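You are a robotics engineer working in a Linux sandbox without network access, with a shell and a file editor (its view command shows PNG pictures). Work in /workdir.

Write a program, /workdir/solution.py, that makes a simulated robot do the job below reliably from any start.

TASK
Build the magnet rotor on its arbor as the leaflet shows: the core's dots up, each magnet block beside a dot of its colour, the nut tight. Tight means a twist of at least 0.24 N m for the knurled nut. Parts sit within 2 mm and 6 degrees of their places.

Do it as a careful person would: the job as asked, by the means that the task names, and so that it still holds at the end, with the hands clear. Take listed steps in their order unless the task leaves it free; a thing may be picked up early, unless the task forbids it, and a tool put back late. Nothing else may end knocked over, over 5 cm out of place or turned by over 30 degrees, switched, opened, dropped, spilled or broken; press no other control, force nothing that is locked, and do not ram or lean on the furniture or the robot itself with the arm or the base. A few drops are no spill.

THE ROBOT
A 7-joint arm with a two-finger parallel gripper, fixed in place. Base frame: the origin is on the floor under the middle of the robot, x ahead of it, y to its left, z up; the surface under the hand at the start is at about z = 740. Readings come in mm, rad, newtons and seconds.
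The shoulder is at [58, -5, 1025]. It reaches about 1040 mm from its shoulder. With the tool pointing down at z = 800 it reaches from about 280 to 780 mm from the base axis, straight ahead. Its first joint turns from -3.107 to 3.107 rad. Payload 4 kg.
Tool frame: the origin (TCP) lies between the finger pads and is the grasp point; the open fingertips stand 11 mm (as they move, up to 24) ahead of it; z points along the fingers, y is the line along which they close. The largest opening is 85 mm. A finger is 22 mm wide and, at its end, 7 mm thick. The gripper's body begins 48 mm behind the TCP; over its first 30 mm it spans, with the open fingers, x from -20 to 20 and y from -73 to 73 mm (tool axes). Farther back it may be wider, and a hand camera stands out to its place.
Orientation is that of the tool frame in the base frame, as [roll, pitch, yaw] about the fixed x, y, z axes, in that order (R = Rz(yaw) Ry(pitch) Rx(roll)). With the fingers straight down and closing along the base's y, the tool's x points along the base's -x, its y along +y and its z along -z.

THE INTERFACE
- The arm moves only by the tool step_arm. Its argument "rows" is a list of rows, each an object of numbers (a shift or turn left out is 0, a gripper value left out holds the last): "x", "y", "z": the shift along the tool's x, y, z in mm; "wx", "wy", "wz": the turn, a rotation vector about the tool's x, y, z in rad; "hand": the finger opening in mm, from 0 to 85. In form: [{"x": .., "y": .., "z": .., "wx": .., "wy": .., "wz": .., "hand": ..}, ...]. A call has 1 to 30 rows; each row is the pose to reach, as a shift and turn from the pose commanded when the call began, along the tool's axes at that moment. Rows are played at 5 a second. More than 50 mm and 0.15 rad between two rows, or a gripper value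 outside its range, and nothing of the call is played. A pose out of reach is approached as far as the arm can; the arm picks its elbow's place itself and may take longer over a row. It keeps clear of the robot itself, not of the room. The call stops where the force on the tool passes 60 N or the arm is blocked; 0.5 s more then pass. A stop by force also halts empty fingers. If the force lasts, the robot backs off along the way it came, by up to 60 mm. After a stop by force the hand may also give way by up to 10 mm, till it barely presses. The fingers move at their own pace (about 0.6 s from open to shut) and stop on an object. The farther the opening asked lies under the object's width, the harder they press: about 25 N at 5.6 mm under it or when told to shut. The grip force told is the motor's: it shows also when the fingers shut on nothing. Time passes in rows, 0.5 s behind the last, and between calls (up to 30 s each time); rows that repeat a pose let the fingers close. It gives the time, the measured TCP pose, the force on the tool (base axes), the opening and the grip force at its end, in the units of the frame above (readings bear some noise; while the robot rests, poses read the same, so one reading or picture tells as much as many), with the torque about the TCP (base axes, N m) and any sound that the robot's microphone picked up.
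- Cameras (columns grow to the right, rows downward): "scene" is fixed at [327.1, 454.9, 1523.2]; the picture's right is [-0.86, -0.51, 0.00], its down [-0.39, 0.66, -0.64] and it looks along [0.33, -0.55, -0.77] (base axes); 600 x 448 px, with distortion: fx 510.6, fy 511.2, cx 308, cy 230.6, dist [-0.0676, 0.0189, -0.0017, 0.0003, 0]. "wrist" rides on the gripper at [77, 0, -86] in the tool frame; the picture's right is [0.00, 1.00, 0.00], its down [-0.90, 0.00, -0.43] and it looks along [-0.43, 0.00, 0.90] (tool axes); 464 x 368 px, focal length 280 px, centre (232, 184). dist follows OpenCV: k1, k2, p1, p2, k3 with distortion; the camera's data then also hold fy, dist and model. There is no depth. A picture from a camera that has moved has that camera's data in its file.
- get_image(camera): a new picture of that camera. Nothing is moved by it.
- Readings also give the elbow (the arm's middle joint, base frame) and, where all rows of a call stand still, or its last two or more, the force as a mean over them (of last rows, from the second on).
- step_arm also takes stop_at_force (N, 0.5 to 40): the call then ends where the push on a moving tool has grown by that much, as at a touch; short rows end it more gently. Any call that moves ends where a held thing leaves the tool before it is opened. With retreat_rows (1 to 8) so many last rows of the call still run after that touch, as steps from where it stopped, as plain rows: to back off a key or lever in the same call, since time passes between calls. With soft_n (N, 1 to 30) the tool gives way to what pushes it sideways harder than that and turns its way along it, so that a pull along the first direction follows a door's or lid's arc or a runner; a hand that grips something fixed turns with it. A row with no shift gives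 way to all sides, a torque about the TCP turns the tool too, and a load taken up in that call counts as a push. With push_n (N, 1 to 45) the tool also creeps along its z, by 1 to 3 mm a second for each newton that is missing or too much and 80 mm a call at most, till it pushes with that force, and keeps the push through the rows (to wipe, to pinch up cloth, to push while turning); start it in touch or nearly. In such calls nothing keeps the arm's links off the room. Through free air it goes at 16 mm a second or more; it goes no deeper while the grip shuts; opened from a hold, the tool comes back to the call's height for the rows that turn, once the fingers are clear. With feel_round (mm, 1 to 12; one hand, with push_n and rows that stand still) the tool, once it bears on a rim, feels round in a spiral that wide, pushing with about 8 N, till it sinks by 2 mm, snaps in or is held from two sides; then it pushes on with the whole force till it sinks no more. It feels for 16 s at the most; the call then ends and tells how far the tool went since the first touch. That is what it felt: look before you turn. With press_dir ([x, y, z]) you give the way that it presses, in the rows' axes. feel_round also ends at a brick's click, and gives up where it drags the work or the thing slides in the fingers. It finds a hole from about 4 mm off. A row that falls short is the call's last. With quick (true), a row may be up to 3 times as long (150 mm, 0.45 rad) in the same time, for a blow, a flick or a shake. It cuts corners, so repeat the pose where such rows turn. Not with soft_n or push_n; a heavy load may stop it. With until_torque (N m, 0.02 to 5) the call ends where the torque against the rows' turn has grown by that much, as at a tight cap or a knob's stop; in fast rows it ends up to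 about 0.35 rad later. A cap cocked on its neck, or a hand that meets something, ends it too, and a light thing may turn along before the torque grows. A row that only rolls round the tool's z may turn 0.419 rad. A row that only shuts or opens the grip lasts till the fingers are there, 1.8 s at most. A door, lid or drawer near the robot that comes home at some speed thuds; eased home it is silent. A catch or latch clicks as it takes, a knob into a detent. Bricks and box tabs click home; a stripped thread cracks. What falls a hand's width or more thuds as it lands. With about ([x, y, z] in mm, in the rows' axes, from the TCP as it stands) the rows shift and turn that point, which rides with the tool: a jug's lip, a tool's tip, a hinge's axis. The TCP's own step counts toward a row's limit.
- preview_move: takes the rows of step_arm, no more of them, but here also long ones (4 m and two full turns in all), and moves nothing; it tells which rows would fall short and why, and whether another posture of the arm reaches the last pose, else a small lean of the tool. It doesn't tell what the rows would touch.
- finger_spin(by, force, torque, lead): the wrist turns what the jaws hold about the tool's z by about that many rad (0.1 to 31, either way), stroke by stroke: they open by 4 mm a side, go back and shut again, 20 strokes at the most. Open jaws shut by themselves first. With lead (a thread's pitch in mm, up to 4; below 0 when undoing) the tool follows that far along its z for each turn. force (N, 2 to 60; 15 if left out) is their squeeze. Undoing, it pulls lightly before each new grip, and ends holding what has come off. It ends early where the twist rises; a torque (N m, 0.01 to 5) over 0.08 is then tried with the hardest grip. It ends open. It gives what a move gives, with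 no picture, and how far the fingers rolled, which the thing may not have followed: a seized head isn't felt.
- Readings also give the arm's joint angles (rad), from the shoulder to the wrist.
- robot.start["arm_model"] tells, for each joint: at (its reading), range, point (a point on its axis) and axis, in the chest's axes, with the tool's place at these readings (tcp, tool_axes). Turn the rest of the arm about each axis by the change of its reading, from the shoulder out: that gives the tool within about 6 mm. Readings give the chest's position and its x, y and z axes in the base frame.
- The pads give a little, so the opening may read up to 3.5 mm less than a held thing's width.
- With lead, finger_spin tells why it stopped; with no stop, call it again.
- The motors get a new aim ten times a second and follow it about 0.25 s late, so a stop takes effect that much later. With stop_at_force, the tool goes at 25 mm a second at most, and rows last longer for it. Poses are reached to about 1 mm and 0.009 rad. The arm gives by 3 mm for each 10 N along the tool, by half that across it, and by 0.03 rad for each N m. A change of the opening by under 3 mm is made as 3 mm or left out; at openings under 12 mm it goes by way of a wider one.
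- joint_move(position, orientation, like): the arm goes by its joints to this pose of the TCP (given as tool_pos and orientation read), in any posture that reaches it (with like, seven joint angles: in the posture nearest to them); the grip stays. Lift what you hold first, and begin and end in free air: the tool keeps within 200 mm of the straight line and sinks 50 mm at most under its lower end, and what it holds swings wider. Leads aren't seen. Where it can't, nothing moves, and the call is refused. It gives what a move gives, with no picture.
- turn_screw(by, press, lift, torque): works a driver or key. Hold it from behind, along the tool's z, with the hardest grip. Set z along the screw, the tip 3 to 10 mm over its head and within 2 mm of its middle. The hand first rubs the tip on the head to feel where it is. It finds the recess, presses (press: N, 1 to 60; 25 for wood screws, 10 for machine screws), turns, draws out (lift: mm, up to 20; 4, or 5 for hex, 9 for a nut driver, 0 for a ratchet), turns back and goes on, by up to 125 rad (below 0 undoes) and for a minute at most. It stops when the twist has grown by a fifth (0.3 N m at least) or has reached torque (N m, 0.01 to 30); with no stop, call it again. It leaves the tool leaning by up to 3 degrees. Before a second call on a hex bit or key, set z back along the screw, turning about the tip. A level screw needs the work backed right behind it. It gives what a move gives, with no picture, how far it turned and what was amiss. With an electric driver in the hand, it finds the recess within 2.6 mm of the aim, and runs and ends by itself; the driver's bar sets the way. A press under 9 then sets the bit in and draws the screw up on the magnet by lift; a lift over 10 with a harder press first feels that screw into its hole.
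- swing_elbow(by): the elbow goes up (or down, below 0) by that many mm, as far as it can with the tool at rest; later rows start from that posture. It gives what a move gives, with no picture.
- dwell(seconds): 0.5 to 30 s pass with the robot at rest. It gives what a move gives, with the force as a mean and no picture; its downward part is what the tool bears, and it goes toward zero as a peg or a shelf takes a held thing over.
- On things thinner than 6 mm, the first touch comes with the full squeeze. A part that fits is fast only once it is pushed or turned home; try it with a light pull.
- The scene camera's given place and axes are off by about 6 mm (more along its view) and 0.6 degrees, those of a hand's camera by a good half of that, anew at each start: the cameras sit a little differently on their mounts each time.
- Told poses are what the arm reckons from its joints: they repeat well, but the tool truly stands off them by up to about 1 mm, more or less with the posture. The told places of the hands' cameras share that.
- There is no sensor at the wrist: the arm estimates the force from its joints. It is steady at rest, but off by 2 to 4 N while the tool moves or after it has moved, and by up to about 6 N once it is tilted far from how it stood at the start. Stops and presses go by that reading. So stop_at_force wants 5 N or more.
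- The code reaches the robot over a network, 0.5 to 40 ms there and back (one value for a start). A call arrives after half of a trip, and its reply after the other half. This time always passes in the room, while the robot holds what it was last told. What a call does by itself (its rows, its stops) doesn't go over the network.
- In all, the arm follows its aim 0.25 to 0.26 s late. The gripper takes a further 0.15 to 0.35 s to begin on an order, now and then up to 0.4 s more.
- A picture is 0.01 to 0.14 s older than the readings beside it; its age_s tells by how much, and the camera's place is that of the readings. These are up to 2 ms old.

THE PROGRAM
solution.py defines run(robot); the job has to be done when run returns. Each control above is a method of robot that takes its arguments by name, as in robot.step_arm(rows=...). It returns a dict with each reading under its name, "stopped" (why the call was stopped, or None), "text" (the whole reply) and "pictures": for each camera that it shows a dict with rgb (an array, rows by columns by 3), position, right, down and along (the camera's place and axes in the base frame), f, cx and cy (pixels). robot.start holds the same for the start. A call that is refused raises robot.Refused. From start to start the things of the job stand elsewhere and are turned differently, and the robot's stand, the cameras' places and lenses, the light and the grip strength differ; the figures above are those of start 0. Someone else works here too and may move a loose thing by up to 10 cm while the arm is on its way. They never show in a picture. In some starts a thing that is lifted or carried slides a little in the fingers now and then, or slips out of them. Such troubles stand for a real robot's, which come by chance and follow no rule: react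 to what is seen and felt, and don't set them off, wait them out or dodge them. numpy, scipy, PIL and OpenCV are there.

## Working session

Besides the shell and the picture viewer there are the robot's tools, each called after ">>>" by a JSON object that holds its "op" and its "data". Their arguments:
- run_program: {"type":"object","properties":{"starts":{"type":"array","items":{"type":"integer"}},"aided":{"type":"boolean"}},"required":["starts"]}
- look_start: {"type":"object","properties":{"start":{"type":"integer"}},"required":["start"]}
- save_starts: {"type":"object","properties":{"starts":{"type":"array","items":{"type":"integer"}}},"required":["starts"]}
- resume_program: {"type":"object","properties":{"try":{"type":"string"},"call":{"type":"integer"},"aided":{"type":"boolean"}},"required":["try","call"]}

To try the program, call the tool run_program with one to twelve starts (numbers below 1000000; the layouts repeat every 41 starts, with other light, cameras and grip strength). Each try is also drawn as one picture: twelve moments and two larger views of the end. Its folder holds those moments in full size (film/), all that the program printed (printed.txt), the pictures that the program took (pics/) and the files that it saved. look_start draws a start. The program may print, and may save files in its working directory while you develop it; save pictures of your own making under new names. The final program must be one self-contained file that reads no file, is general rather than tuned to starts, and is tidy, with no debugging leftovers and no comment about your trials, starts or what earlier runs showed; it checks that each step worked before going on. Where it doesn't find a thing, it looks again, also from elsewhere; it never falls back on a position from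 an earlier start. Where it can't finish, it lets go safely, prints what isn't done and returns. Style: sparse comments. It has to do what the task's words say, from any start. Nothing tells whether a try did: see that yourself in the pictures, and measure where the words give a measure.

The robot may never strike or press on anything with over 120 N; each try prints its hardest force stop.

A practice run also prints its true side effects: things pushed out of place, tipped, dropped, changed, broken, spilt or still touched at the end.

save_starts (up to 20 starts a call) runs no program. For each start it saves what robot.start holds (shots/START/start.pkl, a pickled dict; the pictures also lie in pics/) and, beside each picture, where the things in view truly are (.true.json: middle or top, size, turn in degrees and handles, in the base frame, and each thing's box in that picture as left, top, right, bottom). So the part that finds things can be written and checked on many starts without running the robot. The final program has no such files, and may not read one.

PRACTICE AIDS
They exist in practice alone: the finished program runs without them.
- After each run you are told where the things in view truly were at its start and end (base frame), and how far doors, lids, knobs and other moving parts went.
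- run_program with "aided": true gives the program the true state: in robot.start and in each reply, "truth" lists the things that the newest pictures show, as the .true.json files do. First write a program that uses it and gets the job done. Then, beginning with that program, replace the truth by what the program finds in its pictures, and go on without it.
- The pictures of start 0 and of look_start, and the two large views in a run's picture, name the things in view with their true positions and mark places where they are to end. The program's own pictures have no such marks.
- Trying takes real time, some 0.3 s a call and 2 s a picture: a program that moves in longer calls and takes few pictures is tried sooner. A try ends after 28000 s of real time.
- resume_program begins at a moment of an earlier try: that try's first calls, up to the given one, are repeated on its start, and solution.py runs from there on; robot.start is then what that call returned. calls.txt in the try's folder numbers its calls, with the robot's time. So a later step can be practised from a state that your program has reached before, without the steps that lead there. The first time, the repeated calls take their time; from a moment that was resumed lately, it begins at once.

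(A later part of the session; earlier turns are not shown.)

```bash
cd /workdir; cat src/e_arm.py src/f_reach.py src/g_bench.py
```

```text
# ---------------------------------------------------------------- the arm

DOWN = np.diag([1.0, -1.0, -1.0])
SCATTER = np.diag([0.25, 0.25, 0.5, 0.003, 0.003, 0.003]) ** 2


def straight(start, end, stride, turn=0.13):
    step = offset(start, end)
    count = int(max(norm(step[:3]) / stride, norm(step[3:]) / turn)) + 1
    return [nudged(start, step * (k + 1) / count) for k in range(count)]


class Arm:
    """Plays tool poses and keeps an estimate of the commanded pose, to which all rows refer."""

    def __init__(self, robot):
        self.robot = robot
        self.restart(robot.start)

    def read(self, reply):
        self.gap, self.squeeze, self.stopped = reply['finger_gap'], reply['grip_force'], reply['stopped']
        self.tool = pose(reply['tool_pos'], Rotation.from_euler('xyz', reply['orientation']).as_matrix())
        self.roll = reply['joint angles'][6]

    def restart(self, reply):
        self.read(reply)
        self.aim, self.doubt = self.tool, 4 * SCATTER

    def follow(self, target):
        lever = np.eye(6)
        lever[:3, 3:] = np.cross(np.eye(3), self.aim[:3, 3] - target[:3, 3])
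        doubt = lever @ self.doubt @ lever.T + SCATTER / 50
        gain = doubt @ inv(doubt + SCATTER)
        self.aim, self.doubt = nudged(target, gain @ offset(target, self.tool)), doubt - gain @ doubt

    def play(self, frames, hand=None, **options):
        """Moves through the poses; True if the tool got to the last one."""
        for first in range(0, len(frames), 29):
            batch = list(frames[first:first + 29])
            rows = []
            for frame in batch + batch[-1:]:
                step = offset(np.eye(4), inv(self.aim) @ frame)
                rows.append(dict(zip(('x', 'y', 'z', 'wx', 'wy', 'wz'), map(float, step))))
                if hand is not None:
                    rows[-1]['hand'] = float(hand)
            reply = self.robot.step_arm(rows=rows, **options)
            self.read(reply)
            miss = offset(batch[-1], self.tool)
            if options and not self.stopped and 1.5 < norm(miss[:3]) < 9:
                self.aim = batch[-1]  # The tool bears on something and the arm gives.
            elif self.stopped or norm(miss[:3]) > 5 or norm(miss[3:]) > 0.04:
                self.restart(reply)
                return False
            else:
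                self.follow(batch[-1])
        return True

    def feel(self, target, stride, force):
        """Moves straight toward target until something pushes back; gives the distance left."""
        way = unit(target[:3, 3] - self.aim[:3, 3])
        self.play(straight(self.aim, target, stride), stop_at_force=force)
        return float((target[:3, 3] - self.tool[:3, 3]) @ way)

    def set_hand(self, opening):
        self.read(self.robot.step_arm(rows=[{'hand': float(np.clip(opening, 0, 85))}]))


# ---------------------------------------------------------------- where the hand can go

ROLL_LIMIT = 2.4
TRAVEL_HEIGHT = 52.0
STEEPEST = 1.05


def tool_pose(position, yaw, lean=(0, 0, 0)):
    """A tool that points down, with its camera toward yaw, then leant by a rotation vector."""
    return pose(position, rotation(lean) @ rotation(Z * yaw) @ DOWN)


def hand_spheres(gap):
    tip, half = fingertip(gap), gap / 2
    spheres = [(85, 0, -98, 27), (-48, 0, -130, 28), (62, 28, -160, 28), (62, -28, -160, 28), (0, 0, -90, 40)]
    spheres += [(0, 0, z, 48) for z in (-140, -195, -250)]
    for s in (1, -1):
        spheres += [(x, s * (half + 3.6), tip - back, 3.6) for x in (-7.4, 0, 7.4) for back in (3.6, 13)]
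        spheres += [(x, s * (half + 8), tip - 27, 8) for x in (-5, 5)]
        spheres += [(0, s * (half + 13), tip - 44, 15), (0, s * (0.4 * half + 36), -58, 22)]
    return np.array(spheres, float)


def solid(points):
    return np.unique(ConvexHull(points).equations.round(5), axis=0)


def distance_to(solids, points):
    return np.min([(points @ planes[:, :3].T + planes[:, 3]).max(-1) for planes in solids], 0)


class Reach:
    """The arm with its elbow up."""

    def __init__(self, start):
        model = start['arm_model']
        base, shoulder, _, elbow, _, wrist, _ = np.array(model['point'])
        self.shoulder = np.add(start['chest position'], [base[0], base[1], shoulder[2]])
        self.upper, self.fore, self.hand = norm(np.diff([shoulder, elbow, wrist, model['tcp']], axis=0), axis=1)

    def bearing(self, point):
        return heading(point[:2] - self.shoulder[:2])

    def posture(self, frames):
        """For each tool pose: whether it is in easy reach, the wrist's roll, and points along the arm."""
        axis, side = frames[:, :3, 2], frames[:, :3, 0]
        wrist = frames[:, :3, 3] - self.hand * axis
        span = norm(wrist - self.shoulder, axis=1, keepdims=True)
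        ahead = (wrist - self.shoulder) / span
        along = (self.upper ** 2 - self.fore ** 2 + span ** 2) / (2 * span)
        elbow = self.shoulder + along * ahead + np.sqrt(np.maximum(self.upper ** 2 - along ** 2, 0)) * unit(
            Z - ahead * ahead[:, 2:])
        forearm = unit(wrist - elbow)
        bend = np.arccos(np.clip(np.sum(forearm * axis, 1), -1, 1))
        roll = np.arctan2(np.sum(np.cross(side, forearm) * axis, 1), np.sum(side * forearm, 1))
        fine = ((span[:, 0] > 290) & (span[:, 0] < self.upper + self.fore - 15) & (bend > 0.2) & (bend < 1.92))
        links = [self.shoulder + share * (elbow - self.shoulder) for share in (0.5, 0.67, 0.83)]
        links += [elbow + share * (wrist - elbow) for share in np.linspace(0, 1, 6)]
        return fine, roll, np.stack(links, 1)

    def all_leant(self, frames, pivots):
        """The poses leant outward about the pivots, just enough to be in reach."""
        result, trial, far = frames.copy(), frames.copy(), np.arange(len(frames))
        axes = np.cross(unit((pivots - self.shoulder) * [1, 1, 0]), Z)
        for lean in np.arange(0, 1, 0.025):
            turns = Rotation.from_rotvec(axes[far] * lean).as_matrix()
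            trial[far, :3, :3] = turns @ frames[far, :3, :3]
            trial[far, :3, 3] = pivots[far] + np.einsum('nij,nj->ni', turns, frames[far, :3, 3] - pivots[far])
            fine = self.posture(trial[far])[0]
            result[far[fine]], far = trial[far[fine]], far[~fine]
            if not len(far):
                break
        return result

    def leant(self, frame):
        return self.all_leant(frame[None], frame[None, :3, 3])[0]

    def split(self, frame, roll=0.0):
        """Position, lean and yaw of a tool pose; the yaw is wound as near as can be to this wrist roll."""
        up = -frame[:3, 2]
        lean = unit(np.cross(Z, up)) * np.arccos(np.clip(up[2], -1, 1))
        near = self.bearing(frame[:3, 3]) + roll
        return np.r_[frame[:3, 3], lean, near + wrap(yaw_of(rotation(-lean) @ frame[:3, :3]) - near)]


def even_steps(stations, stride):
    """Stations, as Reach.split() gives them, at even distances along the line through the given ones."""
    steps = np.diff(stations, axis=0)
    sizes = np.maximum(norm(steps[:, :3], axis=1) / stride, (norm(steps[:, 3:6], axis=1) + np.abs(steps[:, 6])) / 0.13)
    marks = np.r_[0, np.cumsum(sizes)]
    wanted = np.linspace(0, marks[-1], int(marks[-1] + 0.98) + 1)
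    return np.column_stack([np.interp(wanted, marks, values) for values in np.transpose(stations)])


def poses_at(stations):
    return np.array([tool_pose(station[:3], station[6], station[3:6]) for station in stations])


# ---------------------------------------------------------------- what stands on the bench

class Thing:
    """A loose part that the hand's camera has measured."""

    def __init__(self, kind, frame):
        self.kind, self.pose = kind, frame

    def body(self):
        return apply(self.pose, hull_of(self.kind))


# A place where a part may be; a rough one wants a look from afar first.
Hint = namedtuple('Hint', 'kind point rough')


class Bench:
    def __init__(self, start):
        self.reach = Reach(start)
        self.plate = self.leaflet = self.core = None
        self.things, self.hints, self.tried, self.pockets, self.feet = [], [], [], [], []
        self.built, self.filled = SHOULDER, set()

    @property
    def table(self):
        return TABLE_GUESS if self.plate is None else self.plate[2, 3]

    def on_arbor(self, height):
        return self.plate @ upright(Z * height)

    def parts(self, kind):
        return [thing for thing in self.things if thing.kind == kind]

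    def pocket_of(self, frame):
        return next((pocket for pocket in self.pockets if norm((pocket - frame)[:3, 3]) < 5 and stands(frame)), None)

    def on_table(self, thing):
        return stands(thing.pose) and thing.body()[:, 2].min() < self.table + 2.5

    # -- bodies

    def rotor_bodies(self):
        bodies = [cylinder(15, PLATE_TOP, SHOULDER), cylinder(10, SHOULDER, KEY_TOP), cylinder(6.5, KEY_TOP, STUD_TOP)]
        bodies += [cylinder(29.5, SHOULDER, self.built)] * (self.built > SHOULDER)
        return [apply(self.plate, body) for body in bodies]

    def arbor_bodies(self):
        if self.plate is None:
            return []
        bolts = [corners((-5, 5), (-5, 5), (0, PLATE_TOP + 6)) + at for at in corners((-46, 46), (-46, 46), [0])]
        base = [corners((-55, 55), (-55, 55), (0, PLATE_TOP)), cylinder(23, 0, PLATE_TOP + 7)]
        return [apply(self.plate, body) for body in base + bolts] + self.rotor_bodies()

    def leaflet_bodies(self):
        return [] if self.leaflet is None else [apply(self.leaflet, LEAFLET)]

    def tray_bodies(self):
        foot = -TRAY_FLOOR - BLOCK[2]
        layers = [corners((-11, 11), (-20, 20), (foot, foot + TRAY_TOP)),
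                  corners((-23, 23), (-27, 27), (foot, foot + TRAY_FLOOR))]
        return [np.concatenate([apply(pocket, layer) for pocket in self.pockets]) for layer in layers if self.pockets]

    def colour_bodies(self):
        """What shows red or blue and is no loose block."""
        bodies = self.leaflet_bodies() + [thing.body() for thing in self.parts('core')]
        if self.core is not None:
            bodies += [apply(self.core, cylinder(3, 14, 15) + DOT_RADIUS * spokes(angle)) for angle in SLOT_ANGLES]
            bodies += [apply(slot_pose(self.core, slot), corners((-3, 3), (-7.5, 7.5), (14, 15)))
                       for slot in self.filled]
        return bodies

    def solids(self, skip=None, arbor=True):
        bodies = [thing.body() for thing in self.things if thing is not skip]
        bodies += self.leaflet_bodies() + self.tray_bodies() + self.arbor_bodies() * arbor
        return [solid(body) for body in bodies] or [np.array([[0, 0, 1, -self.table]])]

    # -- room for the hand

    def clearance(self, frames, gap, solids, load=()):
        """For each tool pose, how far hand, arm and load stay from the solids."""
        spheres = np.r_[hand_spheres(gap), np.c_[np.reshape(load, (-1, 3)), np.zeros(len(load))]]
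        links = self.reach.posture(frames)[2]
        centres = np.concatenate([apply(frames, spheres[:, :3]), links], 1)
        radii = np.r_[spheres[:, 3], np.full(links.shape[1], 50)]
        over_table = np.where(radii > 10, centres[..., 2] - self.table, np.inf)
        return (np.minimum(distance_to(solids, centres), over_table) - radii).min(1)

    def strain(self, frames, gap, solids, load=(), least=2.0):
        """A cost for each tool pose; infinite where it is out of reach or comes too near to something."""
        fine, roll, _ = self.reach.posture(frames)
        fine &= np.abs(roll) < ROLL_LIMIT
        room = np.full(len(frames), -np.inf)
        room[fine] = self.clearance(frames[fine], gap, solids, load)
        return np.where(room > least, np.maximum(25 - room, 0) ** 2 / 40 + (roll / 2) ** 4, np.inf)

    def strain_up(self, frames, rises, *details):
        return np.max([self.strain(pose(Z * rise) @ frames, *details) for rise in rises], 0)

    def lookout(self, point, distance, gap, yaw):
        """A free pose, with about this yaw, from which the hand points at point."""
        solids, turns = self.solids(), both_ways(np.pi, 0.25)
        for extra in (0, 40, 100, 180):
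            frames = np.array([tool_pose(point + Z * (distance + extra), yaw + turn) for turn in turns])
            frames = self.reach.all_leant(frames, np.tile(point, (len(turns), 1)))
            cost = 3 * self.strain(frames, gap, solids) + np.abs(turns)
            if cost.min() < 12:
                return frames[cost.argmin()]
        raise Trouble('there is no free place to look from')

    def lifted(self, stations, gap, load):
        """The stations, each raised as far as the things under it demand; None if there is no way over them."""
        frames, rises = poses_at(stations), np.r_[0:120:6, 120:360:20]
        tips = corners((-11, 11), (-gap / 2, gap / 2), [fingertip(gap)])
        lowest = apply(frames, np.r_[tips, np.reshape(load, (-1, 3))])[..., 2].min(1)
        height = (38 if self.parts('core') else 20) if len(load) else TRAVEL_HEIGHT
        frames[:, 2, 3] += np.maximum(self.table + height - lowest, 0)
        grid = np.concatenate([pose(Z * rise) @ frames for rise in rises])
        grid = self.reach.all_leant(grid, grid[:, :3, 3])
        room = self.clearance(grid, gap, self.solids(), load).reshape(len(rises), -1)
        ramp = 3.0 * np.arange(len(frames))
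        blocked = room < np.clip(np.minimum(room[0, 0] + ramp, room[0, -1] + ramp[::-1]) - 1, 3, 12)
        if blocked[-1].any():
            return None
        level = frames[:, 2, 3] + np.where(blocked, np.roll(rises, -1)[:, None], 0).max(0)
        level = maximum_filter1d(level, 3)
        frames[:, 2, 3] = np.minimum(np.maximum.accumulate(level), np.maximum.accumulate(level[::-1])[::-1])
        return np.array([self.reach.split(frame, station[6] - self.reach.bearing(station))
                         for frame, station in zip(self.reach.all_leant(frames, frames[:, :3, 3]), stations)])

    def route(self, start, end, roll, gap, load=()):
        """Tool poses from start to end; a load is carried as low as is safe."""
        first, last = self.reach.split(start, roll), self.reach.split(end)
        if norm((last - first)[:2]) < 8 and norm((last - first)[3:]) < 0.15:
            return straight(start, end, 20)
        ways = []
        for detour in [np.zeros(3), *(70 * spokes(around(6))), *(150 * spokes(around(6)))]:
            line_of_travel = np.array([first, (first + last) / 2 + np.r_[detour, 0, 0, 0, 0], last])
            stations = even_steps(line_of_travel, 14)
            if len(load):
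                stations[1:-1, 2] = min(first[2], last[2])
            stations = self.lifted(stations, gap, load)
            if stations is not None:
                ways.append((stations[:, 2].max() - max(first[2], last[2]) + norm(detour) / 4, stations))
                if ways[-1][0] < 70:
                    break
        if not ways:
            raise Trouble('there is no free way for the hand')
        stations = min(ways, key=lambda way: way[0])[1]
        return list(poses_at(np.r_[even_steps(np.array([first, stations[0]]), 15)[1:],
                                   even_steps(np.r_[stations, [last]], 26 if len(load) else 38)[1:]]))

    def free_places(self, near):
        """Free places on the table, among those where things have stood, in easy reach; the best first."""
        feet = np.concatenate(self.arbor_bodies() + self.leaflet_bodies() + self.tray_bodies() + self.feet)
        places = self.plate[:3, 3] + corners(both_ways(320, 20), both_ways(320, 20), [0])
        border = ConvexHull(feet[:, :2]).equations
        outside = (places[:, :2] @ border[:, :2].T + border[:, 2]).max(1)
        room = np.minimum(distance_to(self.solids(), places + 2 * Z), 80) - np.maximum(outside, 0)
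        level = np.array([tool_pose(place + Z * 85, self.reach.bearing(place)) for place in places])
        usable = (room > 35) & (outside < 30) & self.reach.posture(level)[0]
        return places[usable][np.argsort((norm(places - near, axis=1) / 10 - room)[usable])]

    # -- what the cameras show

    def add(self, thing):
        self.things.append(thing)
        self.feet += [thing.body()] * (thing.body()[:, 2].min() < self.table + 5)
        self.hints = [hint for hint in self.hints
                      if hint.kind != thing.kind or norm(hint.point[:2] - thing.pose[:2, 3]) > 30]

    def suspect(self, kind, point, rough):
        point = np.r_[point[:2], self.table]
        if norm(point - self.plate[:3, 3]) < 600 and not any(
                hint.kind == kind and norm(hint.point - point) < 30 and hint.rough <= rough
                for hint in self.hints + self.tried):
            self.hints.append(Hint(kind, point, rough))

    def lose(self, kind, point):
        """Notes that a part has got away from about this point."""
        self.tried = []
        self.hints = [hint for hint in self.hints if hint.kind != kind]
        self.suspect(kind, point, True)

    def note(self, view):
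        """Brings the things and hints up to date with what a view from the hand shows."""
        clear = view.without(self.arbor_bodies() + self.leaflet_bodies())
        for thing in list(self.things):
            if thing.kind in COLOURS:
                stale = clear.sees(thing.body()).all() and not shows_colour(view, thing.kind, thing.pose)
            else:
                stale = self.on_table(thing) and clear.sees(apply(thing.pose, 1.3 * hull_of(thing.kind))).all()
            if stale:
                self.things.remove(thing)
        centre = view.at_height(view.centre, self.table)
        half = min(1.3 * norm(centre - view.pose[:3, 3]), 420)
        for spotter in SPOTTERS:
            rest = clear.without([thing.body() for thing in self.things])
            for spot in spot_parts(rest, spotter, centre, half):
                if all(apart(thing.pose, spot.pose) > 30 for thing in self.things if thing.kind in RADIUS):
                    frame = measure_part(clear, spot.kind, spot.pose) if spotter is not SPOTTERS[-1] else None
                    if frame is None:
                        self.suspect(spot.kind, spot.pose[:3, 3], False)
                    else:
                        self.add(Thing(spot.kind, frame))
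        self.note_colours(view, False)

    def note_colours(self, view, rough):
        view = view.without(self.colour_bodies() + [thing.body() for thing in self.things if thing.kind in COLOURS],
                            4 if rough else 2)
        for colour in COLOURS:
            for spot in spot_blocks(view, colour, self.table + 15):
                self.suspect(colour, spot.pose[:3, 3], rough)

    def note_scene(self, view):
        """Adds the places where the scene camera seems to show loose parts."""
        clear = view.without(self.arbor_bodies() + self.leaflet_bodies() + [thing.body() for thing in self.things])
        for spotter in SPOTTERS[::-1]:
            for spot in spot_parts(clear, spotter, self.plate[:3, 3], 600)[:2][::-1]:
                self.suspect(spot.kind, spot.pose[:3, 3], True)
        self.note_colours(view.without(self.rotor_bodies()), True)

    def note_tray(self, view):
        """Takes the rows of standing blocks in this view for the tray's pockets."""
        view = view.without(self.colour_bodies() + self.arbor_bodies())
        level = self.table + TRAY_FLOOR + BLOCK[2]
        blocks = [Thing(colour, measure_block(view, colour, upright([*spot.pose[:2, 3], level]), -2))
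                  for colour in COLOURS for spot in spot_blocks(view, colour, level + 3)]
        pairs = [(a, b) for a, b in itertools.combinations([block for block in blocks if block.pose is not None], 2)
                 if a.kind == b.kind and 30 < apart(a.pose, b.pose) < 200]
        ways = np.array([np.exp(2j * heading((a.pose - b.pose)[:, 3])) for a, b in pairs])
        alike = max((np.abs(ways - way) < 0.08 for way in ways), key=np.sum, default=ways)
        for block in blocks:
            if alike.sum() >= 4 and any(block in pair for pair in itertools.compress(pairs, alike)):
                block.pose = upright(block.pose[:3, 3], np.angle(ways[alike].sum()) / 2 + np.pi / 2)
                if self.pocket_of(block.pose) is None:
                    self.pockets.append(block.pose)
                    self.add(block)

    def locate(self, views, kind, near):
        """The pose of a part that lies in any way about near, or None."""
        others = [thing.body() for thing in self.things] + self.leaflet_bodies()
        if kind in COLOURS:
            views = [view.without(others + self.colour_bodies()) for view in views]
            centre = colour_centre(views, kind, near)
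            if centre is None:
                return None
            span = both_ways(3, 1.5)
            tries = [(centre + corners(span, span, span), centre[2] < self.table + self.built - 5)]
        else:
            views, span = [view.without(others) for view in views], both_ways(48, 4)
            tries = [(near + corners(span, span, (1, 9, 17)), True)]
            if norm(near - self.plate[:3, 3]) < 90:
                tries.append((self.plate[:3, 3] + corners(span[4:-4], span[4:-4], self.built + np.r_[1, 9]), False))
        for places, below in tries:
            frame = locate([view.without(self.rotor_bodies() * bool(below)) for view in views], kind, places)
            if frame is not None:
                return frame
        return None
```

```bash
cd /workdir; cat src/h_job.py; echo ------; cat dev/hook.py
```

```text
# ---------------------------------------------------------------- handling the parts

STEPS = ([('ring', SHOULDER + 4), ('core', CORE_TOP - 15)] + [('red', CORE_TOP - 15)] * 4
         + [('blue', CORE_TOP - 15)] * 4 + [('ring', CORE_TOP + 4), ('nut', CORE_TOP + 14)])
NAMES = {'ring': 'end ring', 'core': 'core', 'nut': 'nut', 'red': 'red block', 'blue': 'blue block'}


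def opening_for(kind):
    return WIDTH[kind] + (12 if kind in COLOURS else 16)


def grasp_of(thing, yaw, pitch):
    """The tool pose that takes an upright part; the pitch is about the line along which the fingers close."""
    turn = rotation(Z * yaw) @ DOWN @ rotation(Y * pitch)
    slope = turn[2, 0]
    pad = np.array([np.clip(-35 * slope, -7, 7) * (thing.kind in RADIUS), 0, fingertip(WIDTH[thing.kind])])
    above_foot = {'ring': 2, 'nut': 2, 'core': 12}.get(thing.kind, 20.5) + (11 - abs(pad[0])) * abs(slope)
    return pose(thing.pose[:3, 3] + Z * (above_foot - HEIGHT[thing.kind] / 2) - turn @ pad, turn)


class Job:
    def __init__(self, robot):
        self.robot, self.arm, self.eye, self.bench = robot, Arm(robot), Eye(), Bench(robot.start)
        self.held = self.grip = self.core = None
        self.scene_shift = np.zeros(3)
        self.filled = set()

    # -- moving and looking

    def load(self):
        return apply(self.grip, hull_of(self.held)) if self.held else ()

    def check_hold(self):
        if self.held and abs(self.arm.gap - WIDTH[self.held]) > 4.5:
            kind, self.held = self.held, None
            self.bench.things.append(Thing(kind, upright([*self.arm.tool[:2, 3], self.bench.table]), False))
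            raise Trouble(f'the {NAMES[kind]} left the fingers')

    def expect(self, arrived):
        self.check_hold()
        if not arrived:
            raise Trouble(f'the arm did not get there ({self.arm.stopped or "out of reach"})')

    def move(self, target, stride=30):
        self.expect(self.arm.move(target, stride))

    def travel(self, target, hand=None):
        arm = self.arm
        frames = self.bench.route(arm.aim, target, arm.roll, max(arm.gap, hand or 0), self.load())
        self.expect(arm.play(frames, hand))

    def rise(self, height):
        """Draws the hand straight up till its fingertips and load are this far above the table."""
        lowest = apply(self.arm.aim, np.r_[np.reshape(self.load(), (-1, 3)), [Z * fingertip(self.arm.gap)]])[:, 2].min()
        if lowest < self.bench.table + height - 2:
            self.move(self.bench.reach.leant(shifted(self.arm.aim, Z * (self.bench.table + height - lowest))), 10)

    def look(self):
        picture = self.robot.get_image(camera='wrist')['pictures']['wrist']
        view = self.eye.view(picture, self.arm.tool, self.arm.gap)
        if self.held:
            view.cover(apply(view.tool, self.load()))
        return view

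    def look_at(self, point, distance, yaw=None, hand=None):
        yaw = yaw_of(self.arm.aim) if yaw is None else yaw
        self.travel(self.bench.lookout(point, distance, max(self.arm.gap, hand or 0), yaw), hand)
        return self.look()

    def scene(self):
        view = View(self.robot.get_image(camera='scene')['pictures']['scene'])
        view.pose = shifted(view.pose, self.scene_shift)
        return view

    # -- finding the arbor and the parts

    def stand_ready(self, bearing):
        """Brings the arm, high above the table, into its elbow-up posture with the wrist unwound."""
        level = self.bench.table + 390
        self.move(shifted(self.arm.aim, Z * max(level - self.arm.aim[2, 3], 2)))
        place = [*(self.bench.reach.shoulder + 430 * spokes(bearing))[:2], level]
        self.arm.restart(self.robot.joint_move(position=[float(v) for v in place], orientation=[np.pi, 0.0, bearing],
                                               like=[bearing, 0.4, 0.0, 1.2, 0.0, 1.5, 0.0]))

    def find_arbor(self):
        """Gives the rough pose of the arbor's plate as the hand's camera sees it."""
        bench = self.bench
        scene = View(self.robot.start['pictures']['scene'])
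        spots = spot_plates(scene, bench.table)[:4]
        for spot in spots:
            leaflet, score = spot_leaflet(scene, spot.pose[:3, 3])
            bench.leaflet = leaflet if score > 0.6 else None
            self.stand_ready(bench.reach.bearing(spot.pose[:3, 3]))
            found = spot_plates(self.look_at(spot.pose[:3, 3], 230, hand=85), bench.table)
            if found and found[0].score > 0.6:
                if apart(found[0].pose, spot.pose) < 50:
                    self.scene_shift = found[0].pose[:3, 3] - spot.pose[:3, 3]
                return found[0].pose
        raise Trouble('the arbor was not found')

    def survey(self):
        bench, arm, eye = self.bench, self.arm, self.eye
        eye.mount = rough_mount(eye.view(self.robot.start['pictures']['wrist'], arm.tool, arm.gap), arm.gap)
        bench.plate = self.find_arbor()
        if bench.leaflet is not None:
            bench.leaflet = shifted(bench.leaflet, self.scene_shift)
        centre, ahead = bench.plate[:3, 3], bench.reach.bearing(bench.plate[:3, 3])
        views = [self.look_at(centre + aside * spokes(ahead + turn + np.pi / 2), distance, ahead + turn)
                 for turn, distance, aside in ((-2.1, 220, 0), (-0.9, 150, 30), (0.6, 150, -30), (2.1, 220, 0))]
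        eye.mount, plate, shares = calibrate(views, arm.gap, bench.plate)
        if np.median(shares) < 0.6:
            raise Trouble('the arbor could not be measured')
        for view in views:
            view.pose = view.tool @ eye.mount
        bench.plate = upright(plate[:3, 3], key_direction(views, plate))
        if bench.leaflet is not None:
            bench.leaflet = measure_leaflet(views, upright([*bench.leaflet[:2, 3], bench.table], yaw_of(bench.leaflet)))
        for view in views:
            bench.note(view)
        bench.hint(self.scene())
        blocks = [thing.pose[:3, 3] for thing in bench.things if thing.kind in COLOURS]
        if blocks:
            bench.note(self.look_at(np.median(blocks, 0), 120, ahead))
            bench.note_tray()

    def sweep(self, kind):
        """Looks over the bench round the arbor till a part of this kind shows."""
        centre = self.bench.plate[:3, 3]
        for radius, count in ((170, 5), (360, 9)):
            for point in centre + radius * spokes(around(count)):
                try:
                    view = self.look_at(point, 230, self.bench.reach.bearing(point), 85)
                except Trouble:
                    continue
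                if any(thing.kind == kind for thing in self.bench.note(view)):
                    return

    def find(self, kind):
        """A loose part of this kind that the hand's camera has measured."""
        bench = self.bench
        for search in (lambda: None, lambda: bench.hint(self.scene()), lambda: self.sweep(kind)):
            search()
            while True:
                known = [thing for thing in bench.things if thing.kind == kind]
                if not known:
                    break
                thing = min(known, key=lambda t: (not t.sure, apart(t.pose, bench.plate)))
                if thing.sure:
                    return thing
                bench.things.remove(thing)
                try:
                    bench.note(self.look_at(thing.pose[:3, 3], 150, hand=85))
                except Trouble:
                    continue
        raise Trouble(f'no {NAMES[kind]} was found')

    # -- picking up and setting down

    def goals(self, kind, height):
        """The poses in which a part of this kind can go into the rotor."""
        if kind in COLOURS:
            return np.array([slot_pose(self.core, slot) @ upright((0, 0, 0), turn) for slot in range(8)
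                             if slot_colour(slot) == kind and slot not in self.filled for turn in around(2)])
        return poses_near(self.bench.on_arbor(height), yaws=around(12) if kind == 'nut' else [0])

    def plan_grasp(self, thing, goals):
        """The best grasp, and whether it leads to a goal without setting the part down on the way."""
        bench, kind = self.bench, thing.kind
        yaws = yaw_of(thing.pose) + around(2 if kind in COLOURS else 36)
        options = corners(yaws, both_ways(0.8, 0.04))
        grasps = np.array([grasp_of(thing, *option) for option in options])
        cost = bench.strain(grasps, opening_for(kind), bench.solids(thing), rises=(0, 18, 36))
        cost += 20 * np.abs(options[:, 1]) + (kind == 'ring') * 2 * np.abs(np.sin(options[:, 0] - yaws[0]))
        direct = np.full(len(grasps), np.inf)
        solids = bench.solids(thing, arbor=False)
        for k in np.flatnonzero(np.isfinite(cost) & (np.abs(options[:, 1]) < (0.21 if kind in COLOURS else 0.01))):
            places = goals @ inv(thing.pose) @ grasps[k]
            direct[k] = cost[k] + bench.strain(places, opening_for(kind), solids, rises=(0, 65)).min()
        if np.isfinite(direct.min()):
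            return grasps[direct.argmin()], True
        if np.isfinite(cost.min()):
            return grasps[cost.argmin()], False
        bench.things.remove(thing)
        raise Trouble(f'the fingers cannot get at the {NAMES[kind]}')

    def measure(self, view, thing):
        """The thing's pose if the view shows it about where it was, or None."""
        if thing.kind in COLOURS:
            return self.bench.block_in(view, thing.kind, thing.pose)
        return measure_part(view, thing.kind, thing.pose)

    def pick(self, kind, goals):
        """Takes a part; tells whether this grasp leads to a goal."""
        bench, arm = self.bench, self.arm
        for _ in range(5):
            thing = self.find(kind)
            grasp, direct = self.plan_grasp(thing, goals)
            above = shifted(grasp, Z * max(30, bench.table + TRAVEL_HEIGHT + 27 - grasp[2, 3]))
            self.travel(bench.reach.leant(above), opening_for(kind))
            view = self.look()
            frame = self.measure(view, thing)
            if frame is not None:
                break
            bench.things.remove(thing)
            bench.note(self.look_at(thing.pose[:3, 3], 170, hand=85))
        else:
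            raise Trouble(f'the {NAMES[kind]} was not where it had been seen')
        turn = wrap(2 * (yaw_of(frame) - yaw_of(thing.pose))) / 2 * (kind in COLOURS)
        grasp = upright(frame[:3, 3], turn) @ shifted(grasp, -thing.pose[:3, 3])
        thing.pose = frame
        self.move(shifted(grasp, Z * (32 if kind == 'core' else 24)))
        if arm.feel(grasp, 5, 9) > 1.5:
            thing.sure = False
            raise Trouble(f'the fingers met something beside the {NAMES[kind]}')
        view = self.look()
        frame = self.measure(view, thing)
        if frame is None or apart(frame, thing.pose) > 3:
            thing.sure = False
            raise Trouble(f'the {NAMES[kind]} has been moved')
        arm.set_hand(0)
        bench.things.remove(thing)
        self.held, self.grip = kind, inv(arm.tool) @ frame
        self.grip[1, 3] = 0
        self.check_hold()
        self.move(shifted(arm.aim, Z * 16), 5)
        return direct

    def release(self, opening):
        self.arm.set_hand(opening)
        self.held = None

    def set_down(self):
        """Stands the held part on a free place from which it can be taken with the hand upright."""
        bench, arm, kind = self.bench, self.arm, self.held
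        places, room = bench.free_places()
        level = np.array([tool_pose(place + Z * 75, bench.reach.bearing(place)) for place in places])
        order = np.argsort(norm(places - arm.tool[:3, 3], axis=1) / 10 - room)
        order = order[bench.reach.posture(level)[0][order]]
        goals = np.array([upright(place + Z * HEIGHT[kind] / 2, yaw) for place in places[order[:30]]
                          for yaw in around(16)])
        tools = goals @ inv(self.grip)
        cost = bench.strain(tools, opening_for(kind), bench.solids(), self.load(), (0, 60)) + np.arange(len(goals)) / 100
        if not np.isfinite(cost.min()):
            raise Trouble(f'there is no place to set the {NAMES[kind]} down')
        goal, tool = goals[cost.argmin()], tools[cost.argmin()]
        self.travel(shifted(tool, Z * 20))
        if arm.feel(shifted(tool, -Z * 8), 2, 6) < 1:
            self.check_hold()
            raise Trouble('there is no table under the hand')
        self.release(opening_for(kind))
        bench.things.append(Thing(kind, goal))
        self.rise(TRAVEL_HEIGHT)

    def fetch(self, kind, goals):
        for _ in range(4):
            if self.pick(kind, goals):
                return
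            self.set_down()
        raise Trouble(f'the {NAMES[kind]} cannot be brought to the arbor')

    # -- building

    def best_goal(self, goals):
        tools = goals @ inv(self.grip)
        cost = self.bench.strain(tools, opening_for(self.held), self.bench.solids(arbor=False), rises=(0, 40))
        return int(cost.argmin())

    def measure_grip(self, view):
        grip = measure_held(view, self.held, self.grip)
        if grip is None:
            raise Trouble(f'the {NAMES[self.held]} has slid in the fingers')
        return grip

    def slide_on(self, goal):
        """Lowers the held ring or core over the shaft and its key, down to goal."""
        kind, arm = self.held, self.arm
        over = self.bench.table + STUD_TOP + HEIGHT[kind] / 2 - goal[2, 3]
        self.travel(shifted(goal @ inv(self.grip), Z * (over + 12)))
        for twist in (0, 0.035, -0.035, 0.07, -0.07):
            seat = goal @ upright((0, 0, 0), twist) @ inv(self.measure_grip(self.look()))
            self.move(shifted(seat, Z * (over + 4)))
            left = arm.feel(shifted(seat, -Z * 4), 3, 11) - 4
            self.check_hold()
            if left < 2.2:
                self.release(opening_for(kind))
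                return
            self.move(shifted(seat, Z * (over + 12)), 6)
        raise Trouble(f'the {NAMES[kind]} does not go over the key')

    def look_at_rotor(self):
        self.rise(STUD_TOP + 12)
        view = self.look_at(self.bench.on_arbor(CORE_TOP)[:3, 3] - 12 * self.arm.aim[:3, 0], 85)
        view.cover(apply(self.bench.plate, cylinder(7, CORE_TOP + 20, STUD_TOP)), 1)
        return view

    def measure_core(self, view):
        view.cover(apply(self.bench.plate, cylinder(7.5, CORE_TOP, STUD_TOP)), 1)
        core, share = fit(view, self.core, lambda eye: core_face(eye, self.filled),
                          [0.5, 0.5, 0.05, 0, 0, 0.03], (3, 2, 1.5, 1.5))
        if share < 0.5:
            raise Trouble('the core could not be measured')
        return core

    def insert_block(self, goals):
        kind, arm = self.held, self.arm
        goal = goals[self.best_goal(goals)]
        slot = min(range(8), key=lambda k: apart(slot_pose(self.core, k), goal))
        within = inv(self.core) @ goal
        entry = shifted(goal @ inv(self.grip), Z * HEIGHT[kind])
        over = shifted(entry, Z * 38 - 6 * entry[:3, 0] - (goal - self.core)[:3, 3])
        for _ in range(3):
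            self.travel(over)
            view = self.look()
            grip, self.core = self.measure_grip(view), self.measure_core(view)
            goal = self.core @ within
            foot = apply(goal, BLOCK[2] * Z)
            entry = goal @ inv(self.grip)
            entry = shifted(entry, foot - apply(entry @ grip, -BLOCK[2] * Z))
            self.expect(arm.play(straight(arm.aim, shifted(entry, Z * 26), 15)
                                 + straight(shifted(entry, Z * 26), shifted(entry, Z * 4), 6)))
            depth = 17 - arm.feel(shifted(entry, -Z * 17), 2, 9)
            self.check_hold()
            if depth < 7:
                arm.restart(self.robot.step_arm(rows=[{}] * 3, push_n=9, feel_round=3))
                self.check_hold()
                depth = entry[2, 3] - arm.tool[2, 3]
            if depth > 7:
                self.release(WIDTH[kind] + 8)
                return
            self.rise(STUD_TOP + 8)
        raise Trouble(f'the {NAMES[kind]} does not go into its slot')

    def screw_on(self, goals):
        arm = self.arm
        goal = goals[self.best_goal(goals)]
        over = self.bench.table + STUD_TOP + HEIGHT['nut'] / 2 - goal[2, 3]
        self.travel(shifted(goal @ inv(self.grip), Z * (over + 14)))
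        self.grip = self.measure_grip(self.look())
        seat = tool_pose((0, 0, 0), yaw_of(arm.aim))
        seat = shifted(seat, goal[:3, 3] - apply(seat, self.grip[:3, 3]))
        self.move(shifted(seat, Z * (over + 4)))
        arm.feel(seat, 1.5, 7)
        self.check_hold()
        self.held = None
        for _ in range(7):
            arm.restart(self.robot.finger_spin(by=25, force=15, torque=NUT_TORQUE, lead=NUT_PITCH))
            if arm.stopped:
                return
        raise Trouble('the nut does not get tight')

    def is_in(self, kind, height):
        """Looks whether the rotor has got this part."""
        view = self.look_at_rotor()
        if kind in COLOURS:
            self.core = self.measure_core(view)
            levels = {slot: block_level(view, self.core, slot) for slot in range(8)
                      if slot_colour(slot) == kind and slot not in self.filled}
            flush = {slot for slot, level in levels.items() if level is not None and level < 1.8}
            self.filled |= flush
            return bool(flush)
        frame = measure_on_shaft(view, kind, self.bench.plate)
        if frame is None or abs(frame[2, 3] - self.bench.table - height) > 1.8:
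            return False
        if kind == 'core':
            self.core = upright(frame[:3, 3], yaw_of(frame))
        return True

    def build(self, kind, height):
        problem = None
        for _ in range(5):
            try:
                goals = self.goals(kind, height)
                self.fetch(kind, goals)
                if kind in COLOURS:
                    self.insert_block(goals)
                elif kind == 'nut':
                    self.screw_on(goals)
                else:
                    self.slide_on(goals[0])
                problem = f'the {NAMES[kind]} does not sit in its place'
            except Trouble as trouble:
                problem = trouble
                self.let_go()
            if self.is_in(kind, height):
                return
        raise Trouble(problem)

    def let_go(self):
        """Leaves the hand empty and above the things."""
        near_arbor = self.bench.plate is not None and apart(self.arm.tool, self.bench.plate) < 70
        if not self.held and self.arm.gap < 8:
            self.arm.set_hand(20)
        self.rise(STUD_TOP + 12 if near_arbor else TRAVEL_HEIGHT)
        if self.held:
            self.set_down()


def run(robot):
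    job, steps = Job(robot), list(STEPS)
    try:
        job.survey()
        while steps:
            job.build(*steps[0])
            steps.pop(0)
        print('The rotor is built and its nut is tight.')
    except (Trouble, robot.Refused) as trouble:
        print(f'Stopped: {trouble}. Not done: {", ".join(NAMES[kind] for kind, _ in steps)}.')
------


# ================= development hook (not part of the solution)
import pickle as _pk, time as _tm, traceback as _tb, builtins as _bi
np.set_printoptions(suppress=True, precision=2, linewidth=200)
_OUT = []
def print(*a, **k):
    line = ' '.join(map(str, a)); _OUT.append(line)
    if _OFF[0] or line.startswith(('Stopped', 'The rotor', 'Traceback', 'cpu', 'DROP')): _bi.print(line[:1500])
_OFF = [False]
class _Rec:
    def __init__(s, r):
        s.r, s.log, s.start, s.Refused, s.t, s.truth = r, [], r.start, r.Refused, 0, {}
        s.log.append(('start', {}, s.pack(r.start)))
    def pack(s, o):
        o = dict(o)
        if o.get('pictures'):
            o['pictures'] = {c: dict(p, rgb=None) for c, p in o['pictures'].items()}
        return o
    def __getattr__(s, n):
        def f(**k):
            try: o = getattr(s.r, n)(**k)
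            except s.Refused as e:
                print('REFUSED', n, e); s.log.append((n, k, str(e))); raise
            s.log.append((n, k, s.pack(o))); s.t = o.get('t', s.t); s.last = o
            if o.get('stopped') and 'as much as was asked' not in o['stopped']: print(f'   #{len(s.log)-1} {n} STOP', o['stopped'][:160], o['tool_pos'], o['finger_gap'])
            snd = {a: b for a, b in o.items() if 'sound' in a or 'heard' in a}
            if snd: print(f'   #{len(s.log)-1} SOUND', snd)
            return o
        return f
def _fmt(v):
    if isinstance(v, np.ndarray) and v.shape == (4, 4): return f'<{v[:3,3].round(1)} y{np.degrees(yaw_of(v)):.1f} t{np.degrees(min(tilt_of(v), np.pi-tilt_of(v))):.1f}>'
    if isinstance(v, np.ndarray): return str(v.round(1)) if v.size < 8 else f'[{len(v)}]'
    if isinstance(v, Thing): return f'{v.kind}{"" if v.sure else "?"}{_fmt(v.pose)}'
    if isinstance(v, (list, tuple)): return '(' + ' '.join(map(_fmt, v)) + ')' if len(v) < 14 else f'[{len(v)}]'
    if isinstance(v, float): return f'{v:.2f}'
    if isinstance(v, (View, Job, Arm, Bench)) or callable(v): return ''
    return str(v)
_R = [None]
def _trace(owner, name, enter=False, args=True):
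    f = owner[name] if isinstance(owner, dict) else getattr(owner, name)
    def g(*a, **k):
        tag = lambda: f'#{len(_R[0].log)-1} {_R[0].t:.0f}s {name} ' + (' '.join(filter(None, map(_fmt, a))) if args else '')
        if enter: print('==', tag())
        try: r = f(*a, **k)
        except Trouble as e:
            if not getattr(e, 'told', 0): e.told = 1; print('!!', tag(), 'TROUBLE', e)
            raise
        if not enter: print('  ', tag(), '->', _fmt(r))
        return r
    if isinstance(owner, dict): owner[name] = g
    else: setattr(owner, name, g)
for _n in ('build', 'set_down', 'sweep', 'let_go', 'survey'): _trace(Job, _n, True)
for _n in ('plan_grasp', 'is_in', 'find_arbor'): _trace(Job, _n)
for _n in ('measure', 'measure_grip', 'measure_core'): _trace(Job, _n, args=False)
_trace(Arm, 'feel', args=False)
for _n in ('key_direction', 'calibrate', 'measure_leaflet', 'measure_on_shaft'): _trace(globals(), _n, args=False)
_route = Bench.route
def _rt(self, start, end, roll, gap, load=()):
    fr = _route(self, start, end, roll, gap, load); p = np.array([f[:3, 3] for f in fr] or [end[:3, 3]])
    if p[:, 2].max() > max(start[2, 3], end[2, 3]) + 25: print('   route', _fmt(start), _fmt(end), 'top', p[:, 2].max().round(), 'len', norm(np.diff(p, axis=0), axis=1).sum().round())
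    return fr
Bench.route = _rt
_note = Bench.note
def _nt(self, view, *a, **k):
    r = _note(self, view, *a, **k); print(f'   #{len(_R[0].log)-1} note', ' '.join(f'{t.kind}{t.pose[:3,3].round().astype(int)}' for t in r).replace('[ ', '[').replace('  ', ' '))
    return r
Bench.note = _nt
_run = run
def run(robot):
    _OFF[0] = type(robot).__name__ == 'Replay'; _R[0] = r = _Rec(robot); t = _tm.process_time()
    try: _run(r)
    except Exception: print(_tb.format_exc())
    print('cpu', round(_tm.process_time() - t), 'calls', len(r.log), 'pics', sum(l[0] == 'get_image' for l in r.log))
    if not _OFF[0]: _pk.dump(r.log, open('log.pkl', 'wb')); open('trace.txt', 'w').write('\n'.join(_OUT) + '\n')
```

```bash
cd /workdir/dev; for f in logs.py replay.py calls.py pics.py lib.py meta.py ev1.py t_scene.py; do echo "--- $f"; cat $f; done; ls ../runs; nproc; free -g
```

```text
--- logs.py
import glob,pickle,cv2,numpy as np
def rundir(n):
    a,_,b=str(n).partition(':')
    return glob.glob(f'/workdir/runs/{int(a):03d}_start{b or "*"}')[0]
def loadlog(n):
    d=rundir(n)
    log=pickle.load(open(d+'/log.pkl','rb'))
    files={c:sorted(glob.glob(f'{d}/pics/*_{c}.png'),key=lambda f:int(f.split('/')[-1].split('_')[0])) for c in ('scene','wrist')}
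    for _,_,o in log:
        if isinstance(o,dict):
            for c,p in (o.get('pictures') or {}).items():
                p['rgb']=cv2.imread(files[c].pop(0))[:,:,::-1].copy() if files[c] else np.zeros((368,464,3),np.uint8)
    return log
--- replay.py
import sys,glob,pickle
exec(compile(''.join(open(f).read() for f in sorted(glob.glob('/workdir/src/*.py'))+['/workdir/dev/hook.py']),'/workdir/solution.py','exec'))
class End(BaseException): pass
from logs import loadlog
unpack=lambda o:o
class Replay:
    offline=1
    class Refused(Exception): pass
    def __init__(s,n,stop=1e9): s.log=loadlog(n); s.start=unpack(s.log[0][2]); s.i=0; s.stop=stop
    def __getattr__(s,n):
        def f(**k):
            s.i+=1
            if s.i>=len(s.log) or s.i>s.stop or s.log[s.i][0]!=n: raise End(f'{s.i} {n}')
            if isinstance(s.log[s.i][2],str): raise s.Refused(s.log[s.i][2])
            return unpack(s.log[s.i][2])
        return f
if __name__=='__main__':
    try: run(Replay(sys.argv[1],int(sys.argv[2]) if len(sys.argv)>2 else 1e9))
    except End as e: print('END',e)
--- calls.py
import sys
from logs import *
log=pickle.load(open(rundir(sys.argv[1])+'/log.pkl','rb'))
for i in range(int(sys.argv[2]),min(int(sys.argv[3])+1,len(log))):
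    n,k,o=log[i]
    if isinstance(o,str): print(i,n,'REFUSED',o[:150]); continue
    if n=='get_image':
        if len(sys.argv)>4: print(i,n,[(t['name'][:8],t['centre'],t['yaw'],t['tilt']) for t in o.get('truth') or [] if sys.argv[4] in t['name']])
        continue
    print(i,n,len(k.get('rows',[])),{a:b for a,b in k.items() if a!='rows' and n!='joint_move'} or '',o['t'],o['tool_pos'],np.round(o['orientation'],2),'gap',o['finger_gap'],o['grip_force'],'F',o['wrist_force'],'q',np.round(o['joint angles'],1),(o['stopped'] or '')[:50])
--- pics.py
# usage: pics.py run scale cols idx...   (call numbers of get_image; 'a-b' ranges)
import sys,glob,pickle,cv2,numpy as np
from logs import loadlog
log=loadlog(sys.argv[1])
sc,cols=float(sys.argv[2]),int(sys.argv[3]); ims=[]
for a in sys.argv[4:]:
    lo,hi=(map(int,a.split('-')) if '-' in a else (int(a),int(a)))
    for i in range(lo,min(hi+1,len(log))):
        o=log[i][2]
        if isinstance(o,dict) and o.get('pictures'):
            for c,p in o['pictures'].items():
                im=p['rgb'][:,:,::-1]; im=cv2.resize(np.ascontiguousarray(im),(int(464*sc),int(368*sc)),interpolation=cv2.INTER_AREA if sc<1 else cv2.INTER_CUBIC)
                cv2.putText(im,f'#{i}',(3,14),0,0.5,(0,255,255),1); ims.append(im)
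h,w=ims[0].shape[:2]; W=np.zeros(((len(ims)+cols-1)//cols*h,cols*w,3),np.uint8)
for k,i in enumerate(ims): W[(k//cols)*h:(k//cols)*h+h,(k%cols)*w:(k%cols)*w+w]=i
cv2.imwrite('/workdir/pics/a.png',W)
--- lib.py
import glob,pickle,json,sys,time
src=''.join(open(f).read() for f in sorted(glob.glob('/workdir/src/*.py')))
exec(compile(src,'sol','exec'))
np.set_printoptions(suppress=True,precision=2,linewidth=170)
def shot(s,cam='scene'):
    d=pickle.load(open(f'/workdir/shots/{s}/start.pkl','rb'))
    return View(d['pictures'][cam]),json.load(open(f'/workdir/shots/{s}/pics/000_{cam}.true.json'))['things'],d
def rec(eye,name):
    d=pickle.load(open(f'/workdir/runs/{name}.pkl','rb'))
    tool=pose(d['tool_pos'],Rotation.from_euler('xyz',d['orientation']).as_matrix())
    v=eye.view(d['pic'],tool,d['gap']); v.gap=d['gap']; v.truth=d.get('truth'); return v
def draw(v,items,scale=2,crop=None,mask=True,label=''):
    im=v.rgb[:,:,::-1].clip(0,255).astype(np.uint8).copy()
    if mask: im[(v.open<0.5)&(cv2.dilate(v.open,np.ones((3,3),np.uint8))>0.5)]=(255,0,255)
    x0,y0,x1,y1=crop or (0,0,im.shape[1],im.shape[0])
    im=cv2.resize(im[y0:y1,x0:x1],None,fx=scale,fy=scale,interpolation=cv2.INTER_CUBIC)
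    for frame,mk in items:
        e=mk(apply(inv(frame),v.pose[:3,3]))
        for u in v.project(apply(frame,e.points)):
            cv2.circle(im,tuple(np.round(((u-[x0,y0]+0.5)*scale-0.5)*16).astype(int).tolist()),14,(0,255,0),-1,cv2.LINE_AA,4)
    cv2.putText(im,label,(3,14),0,0.45,(0,255,255),1)
    return im
def tile(ims,cols,out='/workdir/pics/a.png'):
    h=max(i.shape[0] for i in ims);w=max(i.shape[1] for i in ims)
    W=np.zeros(((len(ims)+cols-1)//cols*h,cols*w,3),np.uint8)
    for k,i in enumerate(ims): W[(k//cols)*h:(k//cols)*h+i.shape[0],(k%cols)*w:(k%cols)*w+i.shape[1]]=i
    cv2.imwrite(out,W)
def pp(f): return f'{f[:3,3]} yaw {np.degrees(yaw_of(f)):.2f} tilt {np.degrees(tilt_of(f)):.2f}'
from logs import loadlog
--- meta.py
from lib import *
from logs import *
import os
def views_of(run, mount=None):
    """index -> View for all wrist pictures of a run"""
    log=loadlog(run); eye=Eye(); out={}; last=None
    f=rundir(run)+'/meta.pkl'
    if mount is None and os.path.exists(f): mount=pickle.load(open(f,'rb'))[0]
    if mount is not None: eye.mount=mount
    for i,(n,k,o) in enumerate(log):
        if isinstance(o,str): continue
        if n!='get_image' and 'tool_pos' in o: last=o
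        p=(o.get('pictures') or {}).get('wrist')
        if p is not None:
            tool=pose(last['tool_pos'],Rotation.from_euler('xyz',last['orientation']).as_matrix())
            v=eye.view(p,tool,last['finger_gap']); v.gap=last['finger_gap']; v.force=last['grip_force']; v.truth=o.get('truth') or []; out[i]=v
    return out,log
def meta(run): return pickle.load(open(rundir(run)+'/meta.pkl','rb'))
if __name__=='__main__':
    import re
    for d in sorted(glob.glob('/workdir/runs/01[34]_*')):
        run=d.split('/')[-1].replace('_start',':')
        V,log=views_of(run,MOUNT); m=rough_mount(V[0],V[0].gap)
        V,log=views_of(run,m); ks=sorted(V)[2:6]
        txt=open(d+'/printed.txt').read(); c=[float(x) for x in re.search(r'calibrate.*?> <\[(.*?)\]',txt).group(1).split()]
        yaw=float(re.search(r'key_direction  -> (\S+)',txt).group(1))
        mount,plate,sh=calibrate([V[k] for k in ks],V[ks[0]].gap,upright(c,yaw))
        pickle.dump((mount,upright(plate[:3,3],yaw_of(plate))),open(d+'/meta.pkl','wb')); print(run,mount[:3,3],pp(plate),np.round(sh,2))
--- ev1.py
from lib import *
def loadset():
    S=pickle.load(open('set1.pkl','rb'))
    for s in S:
        v=View.__new__(View); v.__dict__=s['v']; v.rgb=v.rgb.astype(np.float32); s['v']=v
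    return S
if __name__=='__main__':
    S=loadset(); R={}
    for s in S:
        v,k=s['v'],s['kind']
        if s['what']=='near':
            mk=OUTLINES[k] if k in RADIUS else (lambda eye: block_outline(eye,ANY,-2))
            f,sh=fit(v,s['guess'],mk,[1,1,0.3,0.003,0.003,0.02],(3,2,1.5,1.5))
            neg=fit(v,shifted(s['guess'],-v.tool[:3,0]*-22),mk,[1,1,0.3,0.003,0.003,0.02],(3,2,1.5,1.5))[1]
            R.setdefault(('near',k),[]).append((sh,neg,s['run'],s['i']))
        else:
            shape = OUTLINES[k] if k in RADIUS else lambda eye: block_outline(eye, TINT[k])
            spread = [1.5, 0.3, 1.5, 0.006, 0.01, 0.03] if k in RADIUS else [0.6, 0.2, 0.1, 0.006, 0.015, 0.01]
            f,sh=fit(v,v.tool@s['guess'],shape,spread,(4,2.5,1.5,1.5),v.tool[:3,:3],held=True)
            R.setdefault(('held',k),[]).append((sh,0,s['run'],s['i']))
    for k,r in R.items():
        r.sort(); print(k,len(r),'median %.2f'%np.median([a[0] for a in r]),'low',[(round(a[0],2),a[2],a[3]) for a in r[:4]],'neg',np.round(sorted(a[1] for a in r)[-3:],2))
--- t_scene.py
from lib import *
ims=[]; res={}
for s in range(40):
    v,T,d=shot(s); t0=time.time()
    m=[t for t in T if t['name']=='magnet block']; yaw=np.radians(m[0]['yaw'])
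    A=np.mean([t['centre'] for t in m],0)+rotation(Z*yaw)@[10,-199.5,0]; A[2]=740
    P=spot_plates(v,740); t1=time.time()
    L,sc=spot_leaflet(v,P[0].pose[:3,3]); t2=time.time()
    off=A-P[0].pose[:3,3]
    Ls=shifted(L,off); res[s]=(A,yaw,Ls)
    v.cover(apply(L,LEAFLET),4); v.cover(apply(P[0].pose,np.r_[corners((-58,58),(-58,58),(0,10))]));v.cover(apply(P[0].pose,cylinder(24,0,100)))
    o=[]
    for kind,name in (('ring','end ring'),('core','rotor core'),('nut','knurled nut')):
        tr=np.array([t['centre'] for t in T if t['name']==name])
        f=spot_parts(v,kind,P[0].pose[:3,3],600)
        o.append(kind+':'+','.join(f"{x.score:.2f}"+('' if norm(tr-x.pose[:3,3]-off,axis=1).min()<15 else 'X') for x in f))
    print(s,[round(p.score,2) for p in P],off.round(0),'leaf',round(sc,2),apply(inv(upright(A,yaw)),Ls[:3,3]).round(0),round(np.degrees(wrap(yaw_of(L)-yaw-np.pi))),*o,f'{t1-t0:.1f} {t2-t1:.1f} {time.time()-t2:.1f}')
    im=np.ascontiguousarray(v.rgb[:,:,::-1].clip(0,255).astype(np.uint8))
    cv2.polylines(im,[v.project(apply(L,LEAFLET[[0,1,3,2]])).round().astype(np.int32)],True,(0,0,255),2)
    ims.append(cv2.resize(im,(230,172),interpolation=cv2.INTER_AREA))
cv2.imwrite('/workdir/pics/a.png',np.vstack([np.hstack(ims[k:k+8]) for k in range(0,40,8)]))
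pickle.dump(res,open('/workdir/dev/layouts.pkl','wb'))
003_start1
004_start0
005_start4
006_start4
007_start4
008_start4
009_start4
010_start4
011_start4
012_start4
013_start0
013_start1
013_start25
014_start10
014_start11
014_start12
014_start13
014_start14
014_start2
014_start3
014_start5
014_start6
014_start7
014_start8
014_start9
2
               total        used        free      shared  buff/cache   available
Mem:               3           0           3           0           0           3
Swap:              0           0           0
```

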